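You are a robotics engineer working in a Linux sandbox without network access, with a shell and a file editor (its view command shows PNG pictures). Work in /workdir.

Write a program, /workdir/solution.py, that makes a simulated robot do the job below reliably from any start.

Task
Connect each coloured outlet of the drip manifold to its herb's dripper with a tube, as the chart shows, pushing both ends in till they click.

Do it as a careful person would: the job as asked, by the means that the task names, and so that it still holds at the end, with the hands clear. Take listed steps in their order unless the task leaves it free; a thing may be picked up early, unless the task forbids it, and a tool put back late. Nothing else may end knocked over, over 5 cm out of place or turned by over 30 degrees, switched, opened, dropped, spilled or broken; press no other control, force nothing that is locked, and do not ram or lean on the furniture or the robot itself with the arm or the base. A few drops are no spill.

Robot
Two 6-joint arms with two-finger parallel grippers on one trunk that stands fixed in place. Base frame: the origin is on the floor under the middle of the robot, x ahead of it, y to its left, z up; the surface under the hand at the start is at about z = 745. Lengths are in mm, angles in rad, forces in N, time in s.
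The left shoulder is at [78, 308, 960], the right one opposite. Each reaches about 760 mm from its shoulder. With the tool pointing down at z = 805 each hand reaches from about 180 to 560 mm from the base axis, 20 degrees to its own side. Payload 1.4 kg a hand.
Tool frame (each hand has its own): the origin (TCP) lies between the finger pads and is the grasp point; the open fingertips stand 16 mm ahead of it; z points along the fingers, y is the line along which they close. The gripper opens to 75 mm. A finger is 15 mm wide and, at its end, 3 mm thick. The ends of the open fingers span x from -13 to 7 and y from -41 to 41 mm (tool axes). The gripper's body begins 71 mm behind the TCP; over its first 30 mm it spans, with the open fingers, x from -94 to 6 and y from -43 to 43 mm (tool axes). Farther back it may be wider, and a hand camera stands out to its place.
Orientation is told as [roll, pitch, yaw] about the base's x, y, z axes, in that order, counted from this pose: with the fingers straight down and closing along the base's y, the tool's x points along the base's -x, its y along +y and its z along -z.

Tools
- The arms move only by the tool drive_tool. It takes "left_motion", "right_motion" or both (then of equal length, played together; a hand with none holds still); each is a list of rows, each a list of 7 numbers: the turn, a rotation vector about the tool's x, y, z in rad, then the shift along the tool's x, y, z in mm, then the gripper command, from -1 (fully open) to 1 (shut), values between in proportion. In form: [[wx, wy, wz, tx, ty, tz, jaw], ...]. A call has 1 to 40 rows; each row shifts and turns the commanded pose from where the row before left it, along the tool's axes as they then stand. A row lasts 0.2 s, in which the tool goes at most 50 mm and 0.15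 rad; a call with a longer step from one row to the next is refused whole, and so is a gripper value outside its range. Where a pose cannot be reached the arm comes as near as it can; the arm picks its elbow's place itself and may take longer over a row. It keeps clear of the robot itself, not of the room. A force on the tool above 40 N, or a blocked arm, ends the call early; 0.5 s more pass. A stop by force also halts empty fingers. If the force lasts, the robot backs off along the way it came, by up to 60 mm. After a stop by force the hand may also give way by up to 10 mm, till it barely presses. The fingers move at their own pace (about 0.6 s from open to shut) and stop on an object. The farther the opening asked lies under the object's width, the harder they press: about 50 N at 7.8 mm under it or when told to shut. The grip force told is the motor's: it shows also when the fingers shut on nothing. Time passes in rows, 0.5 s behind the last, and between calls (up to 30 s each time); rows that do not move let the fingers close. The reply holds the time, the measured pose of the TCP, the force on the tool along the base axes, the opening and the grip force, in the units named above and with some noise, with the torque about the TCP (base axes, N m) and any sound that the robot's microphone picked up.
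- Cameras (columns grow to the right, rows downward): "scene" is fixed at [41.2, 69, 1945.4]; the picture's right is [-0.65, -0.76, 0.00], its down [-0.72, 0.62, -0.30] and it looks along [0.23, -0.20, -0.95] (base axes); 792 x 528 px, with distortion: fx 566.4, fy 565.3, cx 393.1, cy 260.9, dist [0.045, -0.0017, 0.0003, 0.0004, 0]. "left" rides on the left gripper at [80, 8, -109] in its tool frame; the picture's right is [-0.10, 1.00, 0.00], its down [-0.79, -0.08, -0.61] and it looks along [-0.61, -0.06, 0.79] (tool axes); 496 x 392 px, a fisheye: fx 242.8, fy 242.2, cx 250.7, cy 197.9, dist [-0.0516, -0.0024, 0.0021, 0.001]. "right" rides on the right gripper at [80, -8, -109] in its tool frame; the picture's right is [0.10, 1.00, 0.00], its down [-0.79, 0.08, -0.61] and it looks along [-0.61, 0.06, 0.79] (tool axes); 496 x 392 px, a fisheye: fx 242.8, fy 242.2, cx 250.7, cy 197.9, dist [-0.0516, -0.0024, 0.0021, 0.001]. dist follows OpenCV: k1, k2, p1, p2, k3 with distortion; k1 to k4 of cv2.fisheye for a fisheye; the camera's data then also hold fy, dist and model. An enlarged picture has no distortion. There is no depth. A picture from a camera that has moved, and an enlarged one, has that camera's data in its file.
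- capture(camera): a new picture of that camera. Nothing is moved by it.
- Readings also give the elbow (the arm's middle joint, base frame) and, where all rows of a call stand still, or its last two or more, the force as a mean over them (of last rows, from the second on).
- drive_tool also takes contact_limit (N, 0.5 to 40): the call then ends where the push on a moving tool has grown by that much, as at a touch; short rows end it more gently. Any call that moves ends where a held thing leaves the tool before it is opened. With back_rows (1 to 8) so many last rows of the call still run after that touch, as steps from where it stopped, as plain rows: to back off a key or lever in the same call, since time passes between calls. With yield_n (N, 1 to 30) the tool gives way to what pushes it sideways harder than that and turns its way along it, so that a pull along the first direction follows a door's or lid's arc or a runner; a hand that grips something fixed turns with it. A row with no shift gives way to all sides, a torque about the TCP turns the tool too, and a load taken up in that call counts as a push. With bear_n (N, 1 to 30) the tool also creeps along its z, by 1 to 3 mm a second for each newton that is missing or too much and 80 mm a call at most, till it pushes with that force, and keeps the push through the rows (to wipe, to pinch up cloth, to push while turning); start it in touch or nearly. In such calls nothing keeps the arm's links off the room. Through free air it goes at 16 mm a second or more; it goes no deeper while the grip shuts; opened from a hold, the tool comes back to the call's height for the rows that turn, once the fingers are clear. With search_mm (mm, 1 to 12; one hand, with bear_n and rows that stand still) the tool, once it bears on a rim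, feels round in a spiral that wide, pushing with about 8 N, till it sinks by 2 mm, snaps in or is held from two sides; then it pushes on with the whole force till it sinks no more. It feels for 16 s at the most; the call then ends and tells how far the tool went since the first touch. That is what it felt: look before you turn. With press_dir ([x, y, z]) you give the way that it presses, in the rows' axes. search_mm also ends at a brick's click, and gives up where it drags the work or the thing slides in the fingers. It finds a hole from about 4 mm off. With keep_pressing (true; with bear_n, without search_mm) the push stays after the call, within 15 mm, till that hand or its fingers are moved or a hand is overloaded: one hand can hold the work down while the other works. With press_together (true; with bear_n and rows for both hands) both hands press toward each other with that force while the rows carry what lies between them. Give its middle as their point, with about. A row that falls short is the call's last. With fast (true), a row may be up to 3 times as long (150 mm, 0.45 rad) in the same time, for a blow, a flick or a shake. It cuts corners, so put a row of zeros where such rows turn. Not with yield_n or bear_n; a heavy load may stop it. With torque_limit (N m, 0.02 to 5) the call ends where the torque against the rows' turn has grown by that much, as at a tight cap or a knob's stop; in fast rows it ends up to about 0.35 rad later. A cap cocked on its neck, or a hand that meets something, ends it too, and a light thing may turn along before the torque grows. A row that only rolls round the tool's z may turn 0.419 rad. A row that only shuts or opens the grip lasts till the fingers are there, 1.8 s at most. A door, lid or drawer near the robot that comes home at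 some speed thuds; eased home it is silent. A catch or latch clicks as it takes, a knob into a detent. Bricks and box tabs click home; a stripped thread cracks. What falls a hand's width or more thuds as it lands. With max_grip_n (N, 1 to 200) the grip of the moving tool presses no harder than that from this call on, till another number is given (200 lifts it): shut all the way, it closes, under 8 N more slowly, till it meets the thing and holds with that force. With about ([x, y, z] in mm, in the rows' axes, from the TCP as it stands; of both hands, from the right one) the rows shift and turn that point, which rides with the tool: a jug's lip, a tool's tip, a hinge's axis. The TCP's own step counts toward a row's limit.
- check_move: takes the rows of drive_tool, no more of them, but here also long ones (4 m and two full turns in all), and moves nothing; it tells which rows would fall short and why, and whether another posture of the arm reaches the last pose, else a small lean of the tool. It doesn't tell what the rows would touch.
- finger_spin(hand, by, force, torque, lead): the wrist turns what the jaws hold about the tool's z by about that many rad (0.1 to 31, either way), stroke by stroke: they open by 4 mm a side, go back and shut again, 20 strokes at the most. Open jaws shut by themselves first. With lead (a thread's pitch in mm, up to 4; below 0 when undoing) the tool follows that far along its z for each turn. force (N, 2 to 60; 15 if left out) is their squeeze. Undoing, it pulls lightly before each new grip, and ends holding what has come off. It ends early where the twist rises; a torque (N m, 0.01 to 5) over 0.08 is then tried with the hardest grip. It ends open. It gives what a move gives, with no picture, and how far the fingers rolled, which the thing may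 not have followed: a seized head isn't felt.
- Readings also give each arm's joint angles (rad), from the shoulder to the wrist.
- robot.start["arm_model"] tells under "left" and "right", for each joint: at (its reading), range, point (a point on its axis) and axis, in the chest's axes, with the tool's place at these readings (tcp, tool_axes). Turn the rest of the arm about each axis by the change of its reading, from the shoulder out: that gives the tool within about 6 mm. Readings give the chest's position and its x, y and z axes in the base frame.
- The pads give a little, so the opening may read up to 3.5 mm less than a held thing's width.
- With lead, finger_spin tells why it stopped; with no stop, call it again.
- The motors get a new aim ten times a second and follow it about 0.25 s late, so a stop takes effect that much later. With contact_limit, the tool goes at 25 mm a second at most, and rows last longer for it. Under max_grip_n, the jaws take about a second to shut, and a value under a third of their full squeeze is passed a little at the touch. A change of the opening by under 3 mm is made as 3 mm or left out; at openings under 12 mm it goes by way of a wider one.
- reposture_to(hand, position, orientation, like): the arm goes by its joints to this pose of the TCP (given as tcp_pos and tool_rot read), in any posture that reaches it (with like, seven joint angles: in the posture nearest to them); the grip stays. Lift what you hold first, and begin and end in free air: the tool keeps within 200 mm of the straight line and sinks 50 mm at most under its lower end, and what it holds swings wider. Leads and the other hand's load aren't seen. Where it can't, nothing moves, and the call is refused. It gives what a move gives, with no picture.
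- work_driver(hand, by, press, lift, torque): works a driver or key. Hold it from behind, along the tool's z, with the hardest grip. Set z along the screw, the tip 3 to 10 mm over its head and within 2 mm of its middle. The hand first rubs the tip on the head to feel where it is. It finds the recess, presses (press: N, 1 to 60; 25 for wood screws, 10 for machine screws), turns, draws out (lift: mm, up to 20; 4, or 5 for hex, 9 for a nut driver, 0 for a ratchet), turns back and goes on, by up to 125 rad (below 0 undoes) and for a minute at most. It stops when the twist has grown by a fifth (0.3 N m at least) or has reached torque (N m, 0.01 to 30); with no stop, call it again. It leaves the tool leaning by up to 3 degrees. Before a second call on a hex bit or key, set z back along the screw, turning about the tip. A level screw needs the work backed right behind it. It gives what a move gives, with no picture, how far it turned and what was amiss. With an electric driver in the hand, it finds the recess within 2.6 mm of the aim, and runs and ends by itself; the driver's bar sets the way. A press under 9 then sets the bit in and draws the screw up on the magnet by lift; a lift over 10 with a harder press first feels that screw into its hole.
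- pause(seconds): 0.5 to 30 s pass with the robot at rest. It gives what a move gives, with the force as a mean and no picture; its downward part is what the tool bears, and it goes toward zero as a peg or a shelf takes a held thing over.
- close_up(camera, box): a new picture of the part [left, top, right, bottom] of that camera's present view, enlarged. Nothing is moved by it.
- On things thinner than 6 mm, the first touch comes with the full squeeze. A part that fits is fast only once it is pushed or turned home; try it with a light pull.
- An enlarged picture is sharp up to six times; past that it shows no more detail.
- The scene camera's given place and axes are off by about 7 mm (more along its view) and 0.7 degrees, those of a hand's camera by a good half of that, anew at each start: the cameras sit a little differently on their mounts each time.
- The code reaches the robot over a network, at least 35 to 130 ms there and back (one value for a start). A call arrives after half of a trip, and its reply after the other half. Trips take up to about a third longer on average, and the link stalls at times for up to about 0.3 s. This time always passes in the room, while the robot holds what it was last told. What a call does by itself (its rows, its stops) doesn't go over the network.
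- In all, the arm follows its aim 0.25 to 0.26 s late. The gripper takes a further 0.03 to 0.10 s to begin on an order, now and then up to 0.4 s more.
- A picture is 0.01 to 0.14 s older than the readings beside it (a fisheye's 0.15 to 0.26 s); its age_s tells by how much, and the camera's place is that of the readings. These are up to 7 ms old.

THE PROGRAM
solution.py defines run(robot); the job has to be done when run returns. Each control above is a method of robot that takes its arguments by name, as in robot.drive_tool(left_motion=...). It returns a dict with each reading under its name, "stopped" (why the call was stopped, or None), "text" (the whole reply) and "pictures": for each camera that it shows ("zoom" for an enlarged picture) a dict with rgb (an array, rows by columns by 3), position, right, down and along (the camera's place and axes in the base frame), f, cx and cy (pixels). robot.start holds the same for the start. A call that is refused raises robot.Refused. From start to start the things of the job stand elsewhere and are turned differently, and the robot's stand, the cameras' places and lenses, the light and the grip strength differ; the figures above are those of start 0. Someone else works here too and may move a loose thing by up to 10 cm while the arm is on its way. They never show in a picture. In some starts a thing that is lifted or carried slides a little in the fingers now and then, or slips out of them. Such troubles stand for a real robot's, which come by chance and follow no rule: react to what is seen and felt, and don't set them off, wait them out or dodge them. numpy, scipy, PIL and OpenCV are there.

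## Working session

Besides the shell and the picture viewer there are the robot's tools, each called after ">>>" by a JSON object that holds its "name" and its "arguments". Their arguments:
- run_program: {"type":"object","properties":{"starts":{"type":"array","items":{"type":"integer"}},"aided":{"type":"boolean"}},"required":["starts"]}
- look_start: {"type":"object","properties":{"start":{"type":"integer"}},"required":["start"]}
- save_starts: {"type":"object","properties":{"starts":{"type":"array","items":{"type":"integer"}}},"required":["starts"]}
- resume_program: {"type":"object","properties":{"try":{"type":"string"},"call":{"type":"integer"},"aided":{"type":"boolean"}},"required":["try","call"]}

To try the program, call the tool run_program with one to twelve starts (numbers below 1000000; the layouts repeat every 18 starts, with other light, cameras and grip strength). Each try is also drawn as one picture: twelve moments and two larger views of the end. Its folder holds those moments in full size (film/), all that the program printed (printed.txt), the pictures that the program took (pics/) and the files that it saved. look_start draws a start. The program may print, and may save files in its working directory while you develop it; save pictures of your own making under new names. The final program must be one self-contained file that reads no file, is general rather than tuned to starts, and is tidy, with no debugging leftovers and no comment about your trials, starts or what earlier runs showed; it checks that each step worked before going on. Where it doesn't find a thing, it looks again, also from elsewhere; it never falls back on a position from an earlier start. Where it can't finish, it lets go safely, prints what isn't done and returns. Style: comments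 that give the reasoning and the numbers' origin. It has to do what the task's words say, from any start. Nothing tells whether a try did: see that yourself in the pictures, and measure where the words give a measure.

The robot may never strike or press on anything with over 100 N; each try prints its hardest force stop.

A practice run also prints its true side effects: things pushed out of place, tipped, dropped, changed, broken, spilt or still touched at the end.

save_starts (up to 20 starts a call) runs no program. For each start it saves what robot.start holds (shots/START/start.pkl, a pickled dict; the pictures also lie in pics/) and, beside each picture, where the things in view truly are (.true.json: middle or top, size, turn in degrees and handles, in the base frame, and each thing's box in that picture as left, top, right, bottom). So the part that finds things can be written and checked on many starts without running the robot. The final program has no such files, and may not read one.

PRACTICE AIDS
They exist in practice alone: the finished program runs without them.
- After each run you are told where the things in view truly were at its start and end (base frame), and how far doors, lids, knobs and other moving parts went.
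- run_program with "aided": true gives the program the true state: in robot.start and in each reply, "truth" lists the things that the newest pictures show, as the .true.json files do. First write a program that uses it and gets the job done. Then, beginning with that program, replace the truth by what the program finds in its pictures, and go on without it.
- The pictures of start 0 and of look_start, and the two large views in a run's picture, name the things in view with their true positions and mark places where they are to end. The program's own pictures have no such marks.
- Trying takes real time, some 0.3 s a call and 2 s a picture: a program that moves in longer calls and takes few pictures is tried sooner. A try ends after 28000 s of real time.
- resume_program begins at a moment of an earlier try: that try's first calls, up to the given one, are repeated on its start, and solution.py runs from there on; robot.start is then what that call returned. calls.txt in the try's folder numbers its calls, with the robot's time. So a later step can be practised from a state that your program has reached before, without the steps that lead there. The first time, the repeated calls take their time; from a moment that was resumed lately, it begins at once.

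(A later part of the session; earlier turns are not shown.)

```bash
cd /workdir; ls; ls src; wc -l src/*.py; cat mk.sh; cat exp.py; ls runs | tail -20
```

```text
__pycache__
b1.py
b2.py
dev.py
exp.py
exp_body.py
exp_full.py
exp_job.py
exp_lay.py
held2.pkl
held_cases.pkl
lg.sh
mk.sh
mont.py
old
pics
res.py
runs
shots
sn.py
sn2.py
solution.py
src
start0
t1.py
t10.py
t11.py
t12.py
t13.py
t14.py
t15.py
t16.py
t17.py
t18.py
t19.py
t2.py
t20.py
t21.py
t22.py
t23.py
t24.py
t25.py
t26.py
t3.py
t30.py
t31.py
t32.py
t33.py
t34.py
t35.py
t36.py
t37.py
t38.py
t39.py
t4.py
t40.py
t41.py
t42.py
t43.py
t44.py
t45.py
t46.py
t5.py
t50.py
t51.py
t6.py
t60.py
t61.py
t62.py
t63.py
t64.py
t7.py
t8.py
t9.py
v
x1.py
a_geom.py
b_cam.py
c_fit.py
d_rig.py
e_conn.py
e_read.py
f_arm.py
g_room.py
h_plan.py
i_steps.py
j_plug.py
k_job.py
z_dbg.py
   133 src/a_geom.py
    74 src/b_cam.py
   104 src/c_fit.py
   140 src/d_rig.py
   323 src/e_conn.py
   131 src/e_read.py
   258 src/f_arm.py
   143 src/g_room.py
   326 src/h_plan.py
   226 src/i_steps.py
   265 src/j_plug.py
   404 src/k_job.py
    78 src/z_dbg.py
  2605 total
cd /workdir; cat src/[a-y]_*.py src/z_dbg.py exp.py > solution.py; python -m py_compile solution.py
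MAX_TROUBLES=10
_run=run
def run(robot):
    robot=Spy(robot)
    try: _run(robot); robot.film()
    except Enough: pass
    finally: say('END', robot.job.room and len(robot.job.room.filled), 'cpu', round(_time.process_time())); save_log()
030_start2
031_start0
032_start11
032_start13
032_start14
032_start18
032_start6
032_start7
033_start13
033_start2
034_start0
034_start13
034_start7
035_start0
036_start0
037_start0
038_start11
038_start21
038_start6
038_start7
```

```bash
cd /workdir; cat src/k_job.py
```

```text
# ---------------------------------------------------------------- the job

# Places to look for loose tubes, in the rig's frame: beside its ends first, then all around it.
BESIDE = [(-10, 335), (-10, -335)]
ELSEWHERE = [(20, -110), (20, 110), (200, 400), (200, -400), (0, 520), (0, -520), (150, 110), (150, -110)]
MOST_SETBACKS = 14      # for one tube; then the others go first


# Poses to see the rig from, for the left hand and mirrored for the right: x, y and z in the rig's frame, yaw and lean.
SURVEY = [(50, 130, 185, 0, 22), (20, 170, 130, -100, 10), (70, -60, 175, 50, 30), (0, 150, 120, 0, -25), (20, 100, 140, 80, 20)]


class Survey(Plugging):
    """Finds the rig, calibrates the arms on it and reads the chart."""

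    def __init__(self, robot):
        super().__init__(robot)
        self.reading = Reading()

    def scene(self, points=None):
        """The fixed camera's picture, enlarged to these points if they are given."""
        view = View(self.robot.capture(camera='scene')['pictures']['scene'])
        if points is None:
            return view
        return View(self.robot.close_up(camera='scene', box=view.box_around(points, 40))['pictures']['zoom'])

    def overviews(self):
        """Pictures of the whole table: the fixed camera's, and if that has not done, the hands'."""
        yield self.scene()
        for arm, side in zip(self.arms, (1, -1)):
            self.travel(arm, Pose([330, side * 200, CLEAR_HEIGHT + 30], tool_axes(-side * 20 * DEG, 20 * DEG)))
            yield View(self.robot.capture(camera=arm.hand)['pictures'][arm.hand])

    def sight_from(self, arm, x, y, z, yaw, lean):
        """Looks at the rig from this pose, or from as much farther to its own side as the arm needs. Returns the
        picture and the rig's pose in it; either may be None."""
        side = 1 if arm.hand == 'left' else -1
        poses = (Pose(self.rig([x, side * (y + out), z]), tool_axes(side * yaw * DEG, lean * DEG)) for out in range(0, 400, 25))
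        pose = next((pose for pose in poses if self.room.cost(arm, pose, 75.) < 0.5), None)
        if pose is None:
            return None, None
        self.travel(arm, pose, TABLE + 200)
        view = arm.look()
        rig = arm.sight_rig(view)
        note('survey', view, rig=rig)  #dbg
        if rig:
            self.reading.see_outlets(view, rig, arm.hides())
        return view, rig

    def see_labels(self, arm, which):
        view = arm.look_closely(self.rig(LABELS[which]), 45)
        self.reading.see_labels(view, self.rig, arm.hides())
        note('labels', view, rig=self.rig)  #dbg

    def calibrate(self, arm):
        """Lets a hand see the rig in several postures; the low ones only once a high one has borne out its place."""
        sightings = 0
        for i, pose in enumerate(SURVEY):
            if sightings or pose[2] > 170:
                rig = self.sight_from(arm, *pose)[1]
                sightings += rig is not None
                if rig and i == 0:
                    self.see_labels(arm, slice(0, 4) if arm.hand == 'left' else slice(3, 7))
        return sightings >= 2

    def see_chart(self, view, rig, enlarged, hidden=None):
        """Finds the chart in a picture that shows the rig at this pose, and reads it in enlarged(its corners)."""
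        chart, clarity = search_chart(view, rig)
        chart, quality = fit_chart(view, chart, hidden)
        if clarity > 0.4 and quality > 0.6:
            self.room.chart = self.room.chart or rig.inverse() @ chart
            view = enlarged(chart(np.vstack([DOTS, DOTS + NAME_TO * CHART_RIGHT])))
            self.reading.see_chart(view, fit_chart(view, chart, hidden)[0], hidden)

    def survey(self):
        for arm in self.arms:
            arm.drive(arm.path_through([PARKED], 45))
        for attempt, view in enumerate(self.overviews()):
            rig = search_rig(view)
            self.room = Room(Calibration(rig))
            print('rig', rig.t); self.robot.box = self.robot.box or view.box_around(rig([50, 0, 80]), 400)  #dbg
            for arm in self.arms:
                arm.calibration = self.room.calibration
            if attempt == 0:
                self.see_chart(view, rig, self.scene)
            if all(map(self.calibrate, self.arms)):
                return
        raise Trouble('the manifold is not found')

    def read_chart(self):
        """Which outlet feeds which dripper. While that is in doubt, the hands look at chart and labels from nearer."""
        for y, arm in itertools.product((60, 160, -40), self.arms):
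            pairs = self.reading.pairs()
            if pairs:
                return pairs
            view, _ = self.sight_from(arm, 130, y, 290, -10, 68)
            if view:
                self.see_chart(view, self.rig, lambda points: arm.look_closely(points, 30), arm.hides())
            rig = self.sight_from(arm, 30, y, 150, 0, 25)[1]
            for which in (slice(0, 3), slice(2, 5), slice(4, 7)) if rig else ():
                self.see_labels(arm, which)
        raise Trouble('the chart cannot be read')


class Job(Survey):
    """Connects one tube after the other."""

    def __init__(self, robot):
        super().__init__(robot)
        self.laid = {}            # for a socket, the azimuth in which its tube's free end should lie
        self.spoilt = []          # sockets and azimuths where a free end could not be had
        self.prospects = {}       # for a pair, what it would cost each arm to start its tube
        self.tries = 0            # at the present free end since its tube was laid

    def look_for_loose(self, places):
        """Adds the loose tubes' connectors that are seen about these places."""
        within_reach = lambda point: any(norm((point - arm.kin.base)[:2]) < 540 for arm in self.arms)
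        for x, y in places:
            target = self.rig([x, y, 0])
            try:
                arm, view = self.look_at(target, 0., arm=self.arms[int(y < 0)] if abs(y) > 300 else None)
            except Trouble:
                continue
            for connector in self.connectors_in(arm, view, lambda p: within_reach(p) and norm(p - target) < 230):
                if all(norm(middle_of(connector) - middle_of(other)) > 13 for other in self.loose):
                    self.loose.append(connector)
        print('loose', [(*self.rig.inverse()(c.t).round().astype(int).tolist(), round(azimuth_of(-c.z) / DEG)) for c in self.loose])  #dbg

    # ------------------------------------------------------------ the first end

    def landings(self, room, first, second):
        """landing_costs, with some more beside other connectors and where it has gone wrong before."""
        costs = landing_costs(room.changed([first]), self.arms, first, second)
        for i, azimuth in enumerate(AZIMUTHS):
            middle = middle_of(landing(room, first, azimuth))
            costs[i] += tightness(min((norm(middle_of(c) - middle) for c in self.loose), default=np.inf), 0, 45)
        for socket, azimuth in self.spoilt:
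            costs += (socket == first) * (0.7 + 1.5 * (np.abs(wrap(AZIMUTHS - azimuth)) < 12 * DEG))
        return costs

    def first_stands(self, room, pair):
        return [stand for first, second in (pair, pair[::-1])
                for stand in starting_stands(room, first, self.landings(room, first, second))]

    def choose_tube(self, pairs, stands):
        """The arm and the loose connector for the first of these pairs, so that the later ones get theirs too.

        Also tells whether that connector has to be moved to a better place first.
        """
        room = self.room
        for pair in pairs:
            if pair == pairs[0] or pair not in self.prospects:
                options = stands if pair == pairs[0] else self.first_stands(room, pair)
                self.prospects[pair] = [starting_cost(room, arm, options) for arm in self.arms]
            room = room.changed(pair)
        taking = np.array([[best_grasp(self.room, arm, c)[0] for c in self.loose] for arm in self.arms])
        sides = np.array([self.rig.inverse()(c.t)[1] for c in self.loose])
        moving = np.where(np.outer([1, -1], sides) > 0, 7., 30.)      # a tube is hardly moved to the other side
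        starting = np.array([self.prospects[pair] for pair in pairs]).T
        # The more arches stand, the worse is a long way over them with a hanging tube.
        carrying = np.array([(1 + 0.4 * (len(self.room.joined) + i)) * ((sides - SOCKETS[list(pair), 1].mean()) / 400) ** 2
                             for i, pair in enumerate(pairs)])
        costs = np.minimum(starting[:, :, None] + np.minimum(taking, moving)[:, None, :] + carrying, 100.)
        chosen = dict(zip(*linear_sum_assignment(costs.min(0) - 100. * (np.arange(len(pairs)) == 0)[:, None])))
        if 0 not in chosen or costs[:, 0, chosen[0]].min() >= 100:
            raise Trouble('no loose tube is within reach')
        which = costs[:, 0, chosen[0]].argmin()
        return self.arms[which], self.loose.pop(chosen[0]), taking[which, chosen[0]] == np.inf

    def start_tube(self, pairs, setbacks):
        """Plugs a loose tube in at one socket of the first pair; one that lies badly is only moved for now."""
        if setbacks or not self.loose:
            self.loose = []
            self.look_for_loose(BESIDE)
            if setbacks % 3 == 2 or len(self.loose) < len(pairs):
                self.look_for_loose(ELSEWHERE)
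        stands = self.first_stands(self.room, pairs[0])
        arm, connector, lies_badly = self.choose_tube(pairs, stands)
        say('TUBE', pairs[0], arm.hand, np.round(self.prospects[pairs[0]], 1), self.rig.inverse()(connector.t), self.robot.n, self.robot.t)  #dbg
        if lies_badly:
            self.move_end(connector)
            self.loose = []
        else:
            self.take(arm, connector)
            self.install_first(arm, stands)

    def install_first(self, arm, stands):
        self.tries = 0
        try:
            self.install(arm, stands)
        finally:
            if self.stand:
                self.laid[self.stand.socket] = self.stand.azimuth + 0.35 * wrap(self.stand.yaw - self.stand.azimuth)

    def move_end(self, connector, first=None, is_meant=None):
        """Takes a connector that lies badly in any way, and puts it down in a better place."""
        arm = min(self.arms, key=lambda arm: any_grasp(self.room, arm, connector)[0])
        say('MOVE', arm.hand, self.robot.n)  #dbg
        self.take(arm, connector, False, is_meant)
        self.put_down(arm, first)

    def put_down(self, arm, first):
        """Lays the held end where it can be taken well; first is where the tube's other end is plugged in, if so."""
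        if first is None:
            bed, pose = best_bed(self.room, arm, self.arms, self.held, self.loose)
        else:
            costs = self.landings(self.room, first, self.partner(first))
            now = azimuth_of(arm.pose.t - self.rig(SOCKETS[first]))
            costs = (np.roll(costs, 1) + costs + np.roll(costs, -1)) / 3 + np.minimum(laying_costs(self.room, first), 4) \
                + (wrap(AZIMUTHS - now) / (150 * DEG)) ** 2
            beds = [(min(cost, 50), landing(self.room, first, azimuth)) for cost, azimuth in zip(costs, AZIMUTHS)]
            bed, pose = best_release(self.room, arm, self.held, [bed for bed in beds if lands_freely(self.room, bed[1])])
        if pose is None:
            raise Trouble('there is no place to put the tube')
        say('  put down at', self.rig.inverse()(bed.t), round(azimuth_of(-bed.z) / DEG), self.robot.n)  #dbg
        self.attempt = pose
        if first is None:
            self.lower_toward(arm, pose, azimuth_of(-bed.z), 340)
        else:
            self.laid[first] = azimuth_of(bed.z)
            self.swing(arm, first, pose)
        self.attempt = None
        self.let_go(arm)

    # ------------------------------------------------------------ the second end

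    def partner(self, socket):
        return next(sum(pair) - socket for pair in self.room.pairs if socket in pair)

    def strangeness(self, first, connector):
        """How little this looks like the free end of the tube at first: under 1 it does, over 3 it cannot be.

        That end lies some 230 mm from the plug and leans on its spigot, and the tube leads from its tail to the plug.
        """
        anchor = self.rig(SOCKETS[first])
        out = (middle_of(connector) - anchor) * [1, 1, 0]
        askew = norm(cross(unit(out), connector.z * [1, 1, 0])) + 2 * max(0., -unit(out) @ connector.z)
        flat = connector.z[2] > -0.2
        among_loose = abs(self.rig.inverse()(connector.t)[1]) > 255
        known = any(norm(middle_of(connector) - middle_of(other)) < 14 for other in self.loose)
        doubt = max(0., 170 - norm(out)) / 120 + 1.5 * askew + 0.3 * flat
        return max(0., norm(connector([0, 0, -60]) - anchor) - 235) / 15 + known * (1 + 2 * flat) \
            + (2 * doubt if flat and among_loose else min(doubt, 2.5))

    def find_free_end(self, first, arm):
        """The other connector of the tube that is plugged in at first, or None."""
        anchor, seen = self.rig(SOCKETS[first]), []
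        strangeness = functools.partial(self.strangeness, first)
        for turn, reach, enough in ((0, 1, 1), (0, 0.5, 1.5), (60, 0.9, 1.5), (-60, 0.9, 2), (120, 0.9, 2), (-120, 0.9, 2), (180, 0.9, 3)):
            azimuth = self.laid[first] + turn * DEG
            target = anchor + reach * SPAN[first >= COUNT] * heading(azimuth)
            try:
                arm, view = self.look_at(np.array([*target[:2], TABLE]), azimuth + np.pi, arm=arm)
                seen += self.connectors_in(arm, view, lambda point: norm((point - anchor)[:2]) < 350)
            except Trouble:
                pass
            print('  candidates', [(round(float(strangeness(c)), 1), *self.rig.inverse()(c.t).round().astype(int).tolist()) for c in seen])  #dbg
            if min(map(strangeness, seen), default=enough) < enough:
                return min(seen, key=strangeness)
        return None

    def finish_tube(self, first):
        """Takes the free end of the tube that is plugged in at first and plugs it in. An end that lies badly is moved;
        where that cannot be done or things keep failing, the tube is pulled out and laid anew."""
        second = self.partner(first)
        self.tries += 1
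        finishing = {arm: finishing_cost(self.room, arm, first, second) for arm in self.arms}
        if self.tries % 5 == 0 or min(finishing.values()) == np.inf:
            return self.lay_again(first, second)
        cost = lambda arm, c: best_grasp(self.room, arm, c)[0] + finishing[arm]
        expected = landing(self.room, first, self.laid[first])
        connector = self.find_free_end(first, min(self.arms, key=lambda arm: min(cost(arm, expected), 9 + finishing[arm])))
        if connector is None:
            return self.lay_again(first, second)
        arm = min(self.arms, key=lambda arm: cost(arm, connector))
        d = connector.t - self.rig(SOCKETS[first]); say(' E2', arm.hand, self.robot.n, 'landed', round(norm(d[:2])), 'err', round(wrap(azimuth_of(d) - self.laid[first]) / DEG), 'tilt', round(tilt_of(connector) / DEG), 'askew', round(wrap(azimuth_of(connector.z) - azimuth_of(d)) / DEG), 'cost', round(cost(arm, connector), 1))  #dbg
        self.laid[first] = azimuth_of(connector.t - self.rig(SOCKETS[first]))
        is_meant = lambda c: self.strangeness(first, c) < 3
        if cost(arm, connector) < np.inf:
            self.take(arm, connector, is_meant=is_meant)
            return self.install(arm, tethered_stands(self.room, first, second), first)
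        if self.tries % 5 > 2 or min(any_grasp(self.room, arm, connector)[0] for arm in self.arms) > 5:
            return self.lay_again(first, second)
        self.spoilt.append((first, self.laid[first]))
        self.move_end(connector, first, is_meant)

    def lay_again(self, first, second):
        self.spoilt.append((first, self.laid[first]))
        room = self.room.changed(emptied=[first])
        room.failures, stands = self.room.failures, self.first_stands(room, (first, second))
        holds = [((turn / (25 * DEG)) ** 2, Stand(first, self.laid[first] + turn, self.laid[first]))
                 for turn in np.arange(-70, 71, 10) * DEG]
        pulls = {arm: best_plugging(room, arm, holds) for arm in self.arms}
        cost, arm = cheapest([(pulls[arm][0], arm) for arm in self.arms], lambda arm: min(starting_cost(room, arm, stands), 50))
        if arm is None:
            raise Trouble('the tube cannot be pulled out')
        say('RELAY', arm.hand, cost, self.robot.n)  #dbg
        self.unplug(arm, *pulls[arm][1:])
        self.install_first(arm, stands)

    # ------------------------------------------------------------ all of it

    def recover(self, pair):
        """After a step that failed: whatever the hand still holds is put down, and the hand goes up.

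        A loose tube is let go on the table only: dropped, it might end on the floor. Where the way up is barred, the
        camera has caught under an arch, and the hand backs out toward its palm's side.
        """
        arm, plugged = self.working, self.room.filled & set(pair)
        self.note_failure()
        for tries in range(5 if arm else 0):
            try:
                if tries:
                    arm.move(Pose(arm.pose.t - 25 * tries * unit(arm.pose.R[:, 0] * [1, 1, 0]), arm.pose.R), speed=15, free=False)
                if self.held and arm.width > 1.5 and not self.grips_plug(arm) and tries < 4:
                    arm.grip(JAW_SHUT, max_grip_n=200 if arm.width > 9 else 25)
                    self.lift(arm, 30)
                    self.put_down(arm, min(plugged, default=None))
                else:
                    self.let_go(arm)
                return arm.move(self.above(arm, arm.pose, CLEAR_HEIGHT), speed=25)
            except Trouble as trouble:
                say('  recover:', trouble, self.robot.n)  #dbg
                self.note_failure()

    def grips_plug(self, arm):
        return any(norm(arm.pose(PINCH) - self.rig(SOCKETS[i]) - OVERHANG * UP) < 15 for i in self.room.filled)

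    def inspect(self):
        """Looks whether the plugs are in their sockets. One that two pictures fail to show counts as come out."""
        for arm in self.arms:
            arm.pops = 0
        misses = dict.fromkeys(self.room.filled, 0)
        for yaw, y in itertools.product(np.array([0, 40, -40]) * DEG, (110, -110)):
            doubtful = [i for i, count in misses.items() if count < 2 and SOCKETS[i, 1] * y >= 0]
            if not doubtful:
                continue
            arm, _ = self.look_at(self.rig([50, y, 70]), yaw, 330.)
            view = arm.look_closely(self.rig(SOCKETS[doubtful]), 45)
            note('inspect', view, rig=self.rig)  #dbg
            for i in doubtful:
                body = self.rig(SOCKETS[i] + np.array([[a, b, z] for a in (-4, 4) for b in (-4, 4) for z in (8, 14, 20)]))
                shown = body[view.shows(body) & ~arm.hides()(view, body)]
                teal = np.mean(coolness(view.sample(view.project(shown))) > 0.5) if len(shown) > 8 else None
                print('  inspect', i, teal)  #dbg
                if teal is not None and teal > 0.2:
                    del misses[i]
                elif teal is not None:
                    misses[i] += 1
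        for i in (i for i, count in misses.items() if count >= 2):
            say('POP', i, self.robot.n)  #dbg
            self.room.filled.discard(i)
            self.laid[self.partner(i)] = azimuth_of(self.rig.R @ (SOCKETS[i] - SOCKETS[self.partner(i)]))

    def connect_all(self):
        """The tubes go from the middle outward, so that the hand always has a free side; of two that cross, first the
        one with the inner dripper. One that is half done comes before all."""
        outward = lambda pair: (pair[0] != COUNT // 2, abs(SOCKETS[pair[1], 1]), abs(SOCKETS[pair[0], 1]))
        pairs = sorted(self.room.pairs, key=outward)
        setbacks, inspected = dict.fromkeys(pairs, 0), False
        while True:
            waiting = [pair for pair in pairs if pair not in self.room.joined and setbacks[pair] < MOST_SETBACKS]
            if not waiting and inspected:
                return
            pair = max(waiting, key=lambda pair: len(self.room.filled & set(pair)), default=())
            plugged, count = self.room.filled & set(pair), len(self.room.filled)
            inspected = not waiting
            try:
                if not waiting or any(arm.pops for arm in self.arms):
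                    self.inspect()
                elif plugged:
                    self.finish_tube(*plugged)
                else:
                    self.start_tube(waiting, setbacks[pair])
            except Trouble as trouble:
                say('TROUBLE', trouble, self.robot.n); self.robot.film(); self.robot.trouble()  #dbg
                self.recover(pair)
            if pair:
                setbacks[pair] += len(self.room.filled) <= count

    def clear_hands(self):
        """The hand that worked last lets go and returns to its side; the other is there already."""
        for _ in range(2):
            try:
                return self.working and self.park(self.working)
            except Trouble:
                self.recover(())


def run(robot):
    job = Job(robot)
    robot.job = job  #dbg
    try:
        job.survey()
        job.room.pairs = job.read_chart()
        job.connect_all()
        for outlet, dripper in job.room.pairs:
            if (outlet, dripper) not in job.room.joined:
                print(f'Not done: the tube from outlet {outlet + 1} to dripper {dripper - COUNT + 1}, counted from the left.')
    except Trouble as trouble:
        print(f'Not done: no tube is connected, because {trouble}.')
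    job.clear_hands()
```

>>> {"name": "run_program", "arguments": {"starts": [0,7], "aided": true}}

```text
start 0: the program crashed; ended at 6 s after 3 calls; force stops 0; side effects: none; picture: runs/039_start0/film.png
truly, at the start (base frame, mm): drip tube middle [465.0, 140.0, 749.0]; tube connector middle [311.0, 96.0, 752.0], turned -74.0 degrees; tube connector middle [619.0, 182.0, 752.0], turned -75.0 degrees; drip tube middle [449.0, -487.0, 749.0]; tube connector middle [289.0, -492.0, 752.0], turned -88.0 degrees; tube connector middle [609.0, -481.0, 752.0], turned -88.0 degrees; drip tube middle [371.0, 148.0, 749.0]; tube connector middle [212.0, 133.0, 752.0], turned -85.0 degrees; tube connector middle [528.0, 179.0, 752.0], turned -77.0 degrees; drip tube middle [449.0, -537.0, 749.0]; tube connector middle [290.0, -554.0, 752.0], turned -84.0 degrees; tube connector middle [609.0, -520.0, 752.0], turned -84.0 degrees; drip tube middle [478.0, 215.0, 749.0]; tube connector middle [318.0, 202.0, 752.0], turned -85.0 degrees; tube connector middle [637.0, 227.0, 752.0], turned -85.0 degrees; drip tube middle [446.0, -629.0, 749.0]
truly, at the end (base frame, mm): drip tube middle [465.0, 140.0, 749.0]; tube connector middle [311.0, 96.0, 752.0], turned -74.0 degrees; tube connector middle [619.0, 182.0, 752.0], turned -75.0 degrees; drip tube middle [449.0, -487.0, 749.0]; tube connector middle [289.0, -492.0, 752.0], turned -88.0 degrees; tube connector middle [609.0, -481.0, 752.0], turned -88.0 degrees; drip tube middle [371.0, 148.0, 749.0]; tube connector middle [212.0, 133.0, 752.0], turned -85.0 degrees; tube connector middle [528.0, 179.0, 752.0], turned -77.0 degrees; drip tube middle [449.0, -537.0, 749.0]; tube connector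 middle [290.0, -554.0, 752.0], turned -84.0 degrees; tube connector middle [609.0, -520.0, 752.0], turned -84.0 degrees; drip tube middle [478.0, 215.0, 749.0]; tube connector middle [318.0, 202.0, 752.0], turned -85.0 degrees; tube connector middle [637.0, 227.0, 752.0], turned -85.0 degrees; drip tube middle [446.0, -629.0, 749.0]
END 0 cpu 2
Traceback (most recent call last):
  File "solution.py", line 2610, in run
    try: _run(robot); robot.film()
         ~~~~^^^^^^^
  File "solution.py", line 2519, in run
    job.survey()
    ~~~~~~~~~~^^
  File "solution.py", line 2210, in survey
    self.see_chart(view, rig, self.scene)
    ~~~~~~~~~~~~~~^^^^^^^^^^^^^^^^^^^^^^^
  File "solution.py", line 2197, in see_chart
    view = enlarged(chart(np.vstack([DOTS, DOTS + NAME_TO * CHART_RIGHT])))
  File "solution.py", line 2147, in scene
    view = View(self.robot.capture(camera='scene')['pictures']['scene'])
                ~~~~~~~~~~~~~~~~~~^^^^^^^^^^^^^^^^
  File "solution.py", line 2544, in f
    if s.job is not None: SNAPS[s.n] = pickle.dumps(snap(s.job))
                                       ~~~~~~~~~~~~^^^^^^^^^^^^^
_pickle.PicklingError: Can't pickle <class '<run_path>.Reading'>: import of module '<run_path>' failed

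start 7: the program crashed; ended at 6 s after 3 calls; force stops 0; side effects: none; picture: runs/039_start7/film.png
truly, at the start (base frame, mm): drip tube middle [458.0, 89.0, 749.0]; tube connector middle [302.0, 54.0, 752.0], turned -77.0 degrees; tube connector middle [615.0, 124.0, 752.0], turned -77.0 degrees; drip tube middle [479.0, -575.0, 749.0]; tube connector middle [322.0, -543.0, 752.0], turned -102.0 degrees; tube connector middle [635.0, -608.0, 752.0], turned -102.0 degrees; drip tube middle [375.0, 132.0, 749.0]; tube connector middle [217.0, 118.0, 752.0], turned -91.0 degrees; tube connector middle [530.0, 170.0, 752.0], turned -73.0 degrees; drip tube middle [375.0, -606.0, 749.0]; tube connector middle [215.0, -599.0, 752.0], turned -92.0 degrees; tube connector middle [535.0, -613.0, 752.0], turned -93.0 degrees; drip tube middle [456.0, 175.0, 749.0]; tube connector middle [301.0, 137.0, 752.0], turned -77.0 degrees; tube connector middle [612.0, 211.0, 752.0], turned -76.0 degrees; drip tube middle [438.0, -673.0, 749.0]
truly, at the end (base frame, mm): drip tube middle [458.0, 89.0, 749.0]; tube connector middle [302.0, 54.0, 752.0], turned -77.0 degrees; tube connector middle [615.0, 124.0, 752.0], turned -77.0 degrees; drip tube middle [479.0, -575.0, 749.0]; tube connector middle [322.0, -543.0, 752.0], turned -102.0 degrees; tube connector middle [635.0, -608.0, 752.0], turned -102.0 degrees; drip tube middle [375.0, 132.0, 749.0]; tube connector middle [217.0, 118.0, 752.0], turned -91.0 degrees; tube connector middle [530.0, 170.0, 752.0], turned -73.0 degrees; drip tube middle [375.0, -606.0, 749.0]; tube connector middle [215.0, -599.0, 752.0], turned -92.0 degrees; tube connector middle [535.0, -613.0, 752.0], turned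 -93.0 degrees; drip tube middle [456.0, 175.0, 749.0]; tube connector middle [301.0, 137.0, 752.0], turned -77.0 degrees; tube connector middle [612.0, 211.0, 752.0], turned -76.0 degrees; drip tube middle [438.0, -673.0, 749.0]
END 0 cpu 2
Traceback (most recent call last):
  File "solution.py", line 2610, in run
    try: _run(robot); robot.film()
         ~~~~^^^^^^^
  File "solution.py", line 2519, in run
    job.survey()
    ~~~~~~~~~~^^
  File "solution.py", line 2210, in survey
    self.see_chart(view, rig, self.scene)
    ~~~~~~~~~~~~~~^^^^^^^^^^^^^^^^^^^^^^^
  File "solution.py", line 2197, in see_chart
    view = enlarged(chart(np.vstack([DOTS, DOTS + NAME_TO * CHART_RIGHT])))
  File "solution.py", line 2147, in scene
    view = View(self.robot.capture(camera='scene')['pictures']['scene'])
                ~~~~~~~~~~~~~~~~~~^^^^^^^^^^^^^^^^
  File "solution.py", line 2544, in f
    if s.job is not None: SNAPS[s.n] = pickle.dumps(snap(s.job))
                                       ~~~~~~~~~~~~^^^^^^^^^^^^^
_pickle.PicklingError: Can't pickle <class '<run_path>.Reading'>: import of module '<run_path>' failed
```

```bash
cd /workdir; cat src/f_arm.py src/g_room.py
```

```text
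# ---------------------------------------------------------------- calibration

class Calibration:
    """Kalman filter for where the rig stands and for what each arm's readings miss.

    The readings come from the motors, so each joint has an unknown offset, the shoulder sags with reach, and the
    camera sits a little off its mount. Every picture of the rig tells the camera's true pose and so improves these.
    """
    PER_ARM = 13

    def __init__(self, rig):
        self.state = np.r_[rig.t, azimuth_of(rig.R[:, 0]), np.zeros(2 * self.PER_ARM)]
        # Doubts as the data sheet gives them: scene camera about 20 mm at the table, tool 2 to 6 degrees over six
        # joints, camera mount 4 mm and 0.4 degrees.
        arm = np.r_[[1.6 * DEG] * 6, [3.5] * 3, [0.4 * DEG] * 3, 0.15 * DEG]
        self.cover = np.diag(np.r_[15, 15, 1, 1.5 * DEG, arm, arm] ** 2)

    def own(self, hand):
        first = 4 + self.PER_ARM * HANDS.index(hand)
        return np.arange(first, first + self.PER_ARM)

    def rig(self, state=None):
        state = self.state if state is None else state
        return Pose(state[:3], rot(UP * state[3]))

    def offsets(self, hand, q, state=None):
        own = (self.state if state is None else state)[self.own(hand)]
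        reach = UPPER_ARM * np.sin(q[1]) + FOREARM * np.sin(q[1] + q[2])
        return own[:6] + np.eye(6)[1] * (own[12] + 0.1 * DEG) * (reach - 300) / 100

    def camera(self, arm, q, state=None):
        own = (self.state if state is None else state)[self.own(arm.hand)]
        tool = Pose(*arm.kin.pose(q + self.offsets(arm.hand, q, state)))
        return tool @ arm.mount.nudged(own[6:12], arm.mount.t)

    def mismatch(self, arm, q, seen, state):
        """The nudge about the camera that takes its modelled pose in the rig's frame to the seen one."""
        model = self.rig(state).inverse() @ self.camera(arm, q, state)
        return np.r_[seen.t - model.t, rotvec(seen.R @ model.R.T)]

    def rates(self, arm, q, seen, state):
        now, rates = self.mismatch(arm, q, seen, state), np.zeros((6, len(state)))
        for i in np.r_[0:4, self.own(arm.hand)]:
            rates[:, i] = (now - self.mismatch(arm, q, seen, state + 1e-4 * np.eye(len(state))[i])) / 1e-4
        return now, rates

    def doubt(self, arm):
        """How far off (mm, degrees) the camera's present pose relative to the rig may be."""
        _, rates = self.rates(arm, arm.q, self.rig().inverse() @ self.camera(arm, arm.q), self.state)
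        variance = np.diag(rates @ self.cover @ rates.T)
        return np.sqrt(variance[:3].max()) + 1.5, np.sqrt(variance[3:].max()) / DEG + 0.4

    def learn(self, arm, seen, information):
        """Takes in one sighting of the camera's pose in the rig's frame; an implausible one is refused."""
        # Play in the gears leaves about 1 mm and 0.25 degrees that no offset explains.
        noise = np.linalg.inv(spread(1., 0.25)) + np.linalg.inv(information + spread(30, 10))
        state = self.state
        for _ in range(3):
            miss, rates = self.rates(arm, arm.q, seen, state)
            miss = miss + rates @ (state - self.state)
            weight = np.linalg.inv(rates @ self.cover @ rates.T + noise)
            gain = self.cover @ rates.T @ weight
            state = self.state + gain @ miss
        if miss @ weight @ miss > 40:
            return False
        self.state, self.cover = state, self.cover - gain @ rates @ self.cover
        return True


# ---------------------------------------------------------------- moving an arm

# Both measured from command against reading: how far friction holds a joint behind its command, and the torque
# (N mm) that a joint gives for each radian by which the command leads it.
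FRICTION_LAG = np.array([0.1, 0.25, 0.22, 0.18, 0.2, 0.14]) * DEG
STIFFNESS = np.array([80., 80., 80., 12., 10., 10.]) * 1000
JAW_OPEN, JAW_SHUT = -1., 1.
PARKED = np.array([-1.45, -0.25, 1.75, 1.45, np.pi / 2, 0.])      # folded, hand high, turned out to its own side
FINGER_FRONT, FINGER_TIP = 5., 16.5          # the fingers' side toward the camera (x) and their ends (z)


class Trouble(Exception):
    """A step did not work; the caller decides whether to try again."""


def jaw_for(opening):
    return 1 - 2 * opening / 75


def finger_thickness(z):
    return np.interp(z, [-55, -42, -10, 16], [27, 24, 10, 3])


class Arm:
    """One arm and its camera. Poses given to it and told by it are true ones, by the calibration."""

    def __init__(self, robot, hand):
        self.robot, self.hand, self.kin = robot, hand, Kinematics(robot.start, hand)
        self.calibration, self.jaw, self.droop, self.clicks, self.pops = None, JAW_OPEN, np.zeros(6), 0, 0
        self.take_readings(robot.start)
        self.aim, self.aim_known = self.read, True
        self.lens = View(robot.start['pictures'][hand])
        self.mount = self.read.inverse() @ Pose(self.lens.position, self.lens.axes)

    def take_readings(self, reply):
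        tool = Rotation.from_euler('xyz', reply[self.hand + '_tool_rot']).as_matrix() @ tool_axes(0.)
        self.read = Pose(reply[self.hand + '_tcp_pos'], tool)
        q = self.kin.joints(self.read.t, self.read.R)
        self.q = np.array(reply[self.hand + '_joint angles'])[JOINTS] if q is None else q
        self.width, self.force = reply[self.hand + '_gripper_width'], np.array(reply[self.hand + '_wrist_force'])
        self.clicks += any(sound in str(reply.get('heard', '')) for sound in ('snap', 'click'))
        self.pops += 'pop' in str(reply.get('heard', ''))

    @property
    def pose(self):
        return Pose(*self.kin.pose(self.q + self.calibration.offsets(self.hand, self.q)))

    def joints_for(self, pose):
        """The readings at which the tool truly has this pose, or None."""
        q = self.kin.joints(pose.t, pose.R)
        return None if q is None else q - self.calibration.offsets(self.hand, q)

    def margin(self, pose):
        q = self.joints_for(pose)
        return -1. if q is None else self.kin.margin(q)

    def bracing(self, q, force, at):
        """How far each joint's command has to lead so that the point at (tool axes) pushes with this force.

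        The wrist is several times softer than the shoulder, so a command that merely lies deeper would push askew.
        """
        tcp, R, points, axes = self.kin.chain(q)
        return (axes * np.cross(tcp + R @ at - points, force)).sum(1) / STIFFNESS

    def give(self, direction, at):
        """How many mm the point at gives way for each newton in this direction."""
        return float(self.bracing(self.q, direction, at) ** 2 @ STIFFNESS)

    def rows(self, path):
        steps = [a.inverse() @ b for a, b in zip([self.aim] + path, path)]
        return [[float(x) for x in (*rotvec(s.R), *s.t, self.jaw)] for s in steps]

    def drive(self, path, **options):
        """Runs through these commanded poses, or raises Trouble if the arm is stopped or falls short.

        The rows are steps, so the robot's commanded pose has to be kept track of. After a stop it goes on from where
        the tool is; after falling short, it does so in position or in turn, whichever was missed.
        """
        for first in range(0, len(path), 40):
            part = path[first:first + 40]
            try:
                reply = self.robot.drive_tool(**{self.hand + '_motion': self.rows(part)}, **options)
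            except self.robot.Refused as refusal:
                raise Trouble(f'a move was refused: {refusal}')
            self.take_readings(reply)
            self.aim, short = part[-1], re.search(r'short by ([\d.]+) mm', reply['text'])
            if reply['stopped'] or (short and float(short[1]) > 0):
                self.aim, self.aim_known = self.read, False
                raise Trouble(reply['stopped'] or 'the arm fell short')
            if short:
                self.aim, self.aim_known = Pose(self.aim.t, self.read.R), False

    def path_through(self, stations, speed):
        """Commanded poses, at most speed mm apart, with the joints turning evenly from one station to the next."""
        first, path = self.kin.joints(self.aim.t, self.aim.R), []
        first = self.q if first is None else first
        for last in stations:
            at = lambda s: Pose(*self.kin.pose(first + s * (last - first)))
            probe = [at(s) for s in np.linspace(0, 1, 9)]
            steps = [a.inverse() @ b for a, b in zip(probe, probe[1:])]
            count = int(8.4 * max(max(norm(s.t) / speed, norm(rotvec(s.R)) / 0.14) for s in steps)) + 1
            path += [at(s) for s in np.arange(1, count + 1) / count]
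            first = last
        return path + path[-1:]      # the last row lets the arm come to rest

    def move(self, *poses, speed=45., force=None, at=None, free=True):
        """Goes through these poses to the last, where it pushes with force, if that is given.

        Each joint is led by its friction lag. After a move through free air, what it still missed corrects the droop;
        only in part, since every move also has a random error of about 0.8 mm.
        """
        targets = [self.joints_for(pose) for pose in poses]
        if targets[-1] is None or self.kin.margin(targets[-1]) < -0.08:
            raise Trouble('a pose is out of reach')
        targets = [q for q in targets if q is not None]
        way = targets[-1] - ([self.q] + targets)[-2]
        lead = np.sign(way) * FRICTION_LAG * (np.abs(way) > 0.06 * DEG)
        if force is not None:
            lead = lead + self.bracing(targets[-1], force, at)
        commands = [self.within_limits(q) for q in targets[:-1] + [targets[-1] + lead]]
        self.drive(self.path_through(commands, speed))
        if free and force is None and self.aim_known:
            droop = self.droop + np.clip(0.4 * (targets[-1] - self.q), -0.6 * DEG, 0.6 * DEG)
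            self.droop = np.clip(droop, -DEG, DEG)      # more than that is an error in the tracked command
            self.aim = Pose(*self.kin.pose(commands[-1] - droop + self.droop))
        elif free and force is None:
            self.aim, self.aim_known = Pose(*self.kin.pose(self.q + lead + self.droop)), True

    def stir(self, pose, forces, at):
        """Stays in this pose, in touch with something, while the point at pushes with one force after the other."""
        q = self.joints_for(pose)
        self.drive(self.path_through([self.within_limits(q + self.bracing(q, force, at)) for force in forces], 8.))

    def within_limits(self, q):
        return np.clip(q + self.droop, self.kin.low + 0.005, self.kin.high - 0.005)

    def settle(self, pose, within, speed=20.):
        for _ in range(3):
            self.move(pose, speed=speed)
            if norm(self.pose.t - pose.t) < within:
                break

    def grip(self, jaw, **options):
        self.jaw = jaw
        self.drive([self.aim], **options)

    def true_view(self, picture):
        view = View(picture)
        told = Pose(*self.kin.pose(self.q)) @ self.mount
        true = self.calibration.camera(self, self.q) @ told.inverse() @ Pose(view.position, view.axes)
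        view.position, view.axes = true.t, true.R
        return view

    def look(self):
        return self.true_view(self.robot.capture(camera=self.hand)['pictures'][self.hand])

    def look_closely(self, points, border):
        """An enlarged picture of these points with border mm around them."""
        camera = self.calibration.camera(self, self.q)
        self.lens.position, self.lens.axes = camera.t, camera.R
        box = self.lens.box_around(points, border)
        return self.true_view(self.robot.close_up(camera=self.hand, box=box)['pictures']['zoom'])

    def sight_rig(self, view):
        """Finds the rig in this picture and learns from it. Returns the rig's pose in the picture's frame, or None."""
        found = locate_rig(view, self.calibration.rig(), *self.calibration.doubt(self), hidden=self.hides())
        if found is None:
            return None
        rig, _, information = found
        seen = rig.inverse() @ Pose(view.position, view.axes)
        if not self.calibration.learn(self, seen, information):
            return None
        camera = self.calibration.camera(self, self.q)
        view.position, view.axes = camera.t, camera.R
        return camera @ seen.inverse()

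    def hides(self):
        """A test of which points this hand's own fingers or body hide from its camera."""
        to_tool, half = self.pose.inverse(), self.width / 2

        def hidden(view, points):
            eye = to_tool(view.position)
            rays = to_tool(points) - eye
            share = (FINGER_FRONT - eye[0]) / np.minimum(rays[..., 0], -1e-6)      # where a ray passes the fingers
            y, z = np.abs(eye[1] + share * rays[..., 1]), eye[2] + share * rays[..., 2]
            return (z < -55) | ((z < FINGER_TIP) & (y > half - 0.5) & (y < half + finger_thickness(z)))
        return hidden


# ---------------------------------------------------------------- what the hand has to keep clear of

@functools.lru_cache
def hand_shape(opening):
    """Balls (centre in tool axes, radius) that outline the hand, so close that no socket fits between them.

    The fingers' outline was measured in pictures; the body's size is the data sheet's.
    """
    back = lambda z: np.interp(z, [-53, 16], [-94, -8])
    outline = [(x, z) for z in np.linspace(16, -53, 6) for x in np.linspace(back(z), 7, 2 - int(back(z) / 16))[1:]] \
        + [(back(z), z) for z in np.linspace(16, -53, 14)]
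    fingers = [[x, side * (opening / 2 + finger_thickness(z)), z, 0] for side in (-1, 1) for x, z in outline]
    body = [[x, y, z, 0] for x in np.linspace(-94, 6, 7) for y in np.linspace(-43, 43, 6) for z in (-71, -101)
            if z == -71 or abs(y) == 43 or x in (-94, 6)]
    camera = [[20, 0, -108, 8], [40, 0, -108, 8], [60, 0, -110, 8], [86, 0, -122, 20]]
    wrist = [[-44, 0, -125, 35], [*WRIST, 40]]
    balls = np.array(fingers + body + camera + wrist, float)
    return balls[:, :3], balls[:, 3]


SIGHT_LINE = np.linspace([80, 0, -109], [8, 0, 28], 6)      # from the camera to a held connector's tip


def outside(*excess):
    """Distance to a box or cylinder from how far a point exceeds it in each of its directions; negative inside."""
    excess = np.array(np.broadcast_arrays(*excess))
    return np.linalg.norm(np.maximum(excess, 0), axis=0) + np.minimum(excess.max(0), 0)


def between(value, low, high):
    return np.maximum(low - value, value - high)


def body_distance(points):
    """Distance to the robot's base plate and the arms' columns, sized by where check_move stops the hand."""
    x, y, z = points.T
    plate = outside(x - 163, np.abs(y) - 441, between(z, 809, 859))
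    from_axis = np.hypot(x - 60, np.abs(y) - 300)
    return np.min([plate, outside(from_axis - 110, between(z, 830, 868)), outside(from_axis - 64, between(z, 830, 985))], 0)


def rig_distance(points, filled, spared=None):
    """Distance of points in the rig's frame to manifold, planter, plants, plugs and all sockets but the spared one."""
    x, y, z = points.T
    pipe = outside(np.hypot(x, z - 24) - np.where(np.abs(y) > 193, 17.5, 14.5), between(y, -232, 262))
    feet = outside(np.abs(x) - 31, between(np.abs(y), 193, 215), z - 8)
    walls = np.maximum(between(x, 72, 232), np.abs(y) - 275)
    planter = np.minimum(outside(walls, z - 70), outside(between(walls, -10, 0), z - 80))
    plants = outside(between(x, 162, 232), np.abs(y) - 255, z - 148)
    apart = np.hypot(x - SOCKETS[:, :1], y - SOCKETS[:, 1:2])
    sockets = outside(apart - 12.3, z - SOCKETS[:, 2:])[np.arange(len(SOCKETS)) != spared]
    plugs = outside(apart - BODY_RADIUS, z - SOCKETS[:, 2:] - BODY_LENGTH)[sorted(filled)]
    return np.min([pipe, feet, planter, plants, *sockets, *plugs], 0)


def chart_distance(points):
    """Distance of points in the chart's frame to its board and the stand behind that."""
    return outside((points - DOTS[0]) @ cross(CHART_DOWN, CHART_RIGHT), between(points[:, 1], -300, 130), points[:, 2] - 275)


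def arch_distance(points, pair):
    """Distance of points in the rig's frame to where the arch between two plugs may be, or the room under it.

    The tube leaves both plugs straight up, but the arch may lean to either side, mostly by less than 25 degrees.
    """
    a, b = SOCKETS[list(pair)] + UP * BODY_LENGTH
    span, along = norm((b - a)[:2]), unit((b - a) * [1, 1, 0])
    s = np.linspace(0, 1, 20)
    blend, rise = s * s * (3 - 2 * s), 215 - 0.55 * norm(b - a)
    x, z = (points - a) @ along, points[:, 2]
    height = np.interp(x, span * blend, a[2] + (b[2] - a[2]) * blend + 3 * s * (1 - s) * rise)
    sway = np.tan(25 * DEG) * np.clip(z - np.interp(x, [0, span], [a[2], b[2]]), 0, 0.75 * rise)
    return outside(np.abs((points - a) @ cross(UP, along)) - sway, between(x, 0, span), z - height)


def chord_distance(points, pairs):
    """Level distance of points in the rig's frame to the nearest line between the sockets of one of the pairs."""
    lines = [np.linspace(*SOCKETS[list(pair), :2], 12) for pair in pairs] or [np.full((1, 2), 1e4)]
    return np.linalg.norm(np.atleast_2d(points)[:, None, :2] - np.vstack(lines), axis=2).min(1)


def tightness(value, least, ample):
    """A cost: nothing from ample on, 1 at least, and prohibitive below that."""
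    return np.inf if value < least else (max(ample - value, 0) / (ample - least)) ** 2


class Room:
    """What stands on the table, and what it costs an arm to take a pose among it."""

    def __init__(self, calibration, chart=None, pairs=(), filled=()):
        self.calibration, self.pairs, self.filled = calibration, list(pairs), set(filled)
        self.chart = chart      # in the rig's frame
        self.failures = []      # tool poses in which something has just gone wrong

    @property
    def joined(self):
        return [pair for pair in self.pairs if self.filled.issuperset(pair)]

    def changed(self, filled=(), emptied=()):
        """The room as it will be with these sockets filled and these emptied."""
        return Room(self.calibration, self.chart, self.pairs, self.filled.union(filled) - set(emptied))

    def free_sockets(self):
        return [i for i in range(len(SOCKETS)) if i not in self.filled]

    def posture_cost(self, arm, q):
        """Nearness of these joint readings to the joints' limits and to the robot's body, which it avoids as if the
        fingers were wide open."""
        cost = tightness(arm.kin.margin(q), 0.02, 0.2) if q is not None else np.inf
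        if cost < np.inf:
            centres, radii = hand_shape(75.)
            tcp, R, joints, _ = arm.kin.chain(q)
            clear = body_distance(np.vstack([centres @ R.T + tcp, joints[3]])) - np.r_[radii, 40]
            cost += tightness(clear.min(), 2, 16)
        return cost

    def arch_cost(self, placement, opening):
        """The fingers may push an arch aside. But the camera's stalk would hook it, and it may hide the socket."""
        centres, radii = hand_shape(opening)
        points = placement(np.vstack([centres, SIGHT_LINE]))
        clear = np.min([arch_distance(points, pair) for pair in self.joined], 0) - np.r_[radii, [0] * len(SIGHT_LINE)]
        among, in_sight = np.split(np.clip((15 - clear) / 25, 0, 1), [len(centres)])
        camera = centres[:, 0] > 10
        return 3 * among[~camera].mean() + 5 * among[camera].max() ** 2 + 1.5 * in_sight.mean()

    def cost(self, arm, pose, opening, socket=None, spare=0.):
        """At a socket the fingertips' place is known best, so there they may come nearer to things than the rest."""
        cost = self.posture_cost(arm, arm.joints_for(pose))
        if cost < np.inf:
            centres, radii = hand_shape(opening)
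            placement = self.calibration.rig().inverse() @ pose
            points = placement(centres)
            clear = rig_distance(points, self.filled, socket) + (1 if socket is None else 5) * (centres[:, 2] > 0)
            if self.chart:
                clear = np.minimum(clear, chart_distance(self.chart.inverse()(points)) - 15)
            cost += 2 * tightness((clear - radii).min() - spare, 3, 14)
            cost += tightness((points[:, 2] - radii)[centres[:, 2] < -20].min(), 6, 24)
            cost += self.arch_cost(placement, opening) if self.joined and cost < np.inf else 0
            for other in self.failures:
                cost += 1.5 * (norm(pose.t - other.t) < 40) * np.exp(-(norm(rotvec(pose.R.T @ other.R)) / 0.45) ** 2)
        return cost
```

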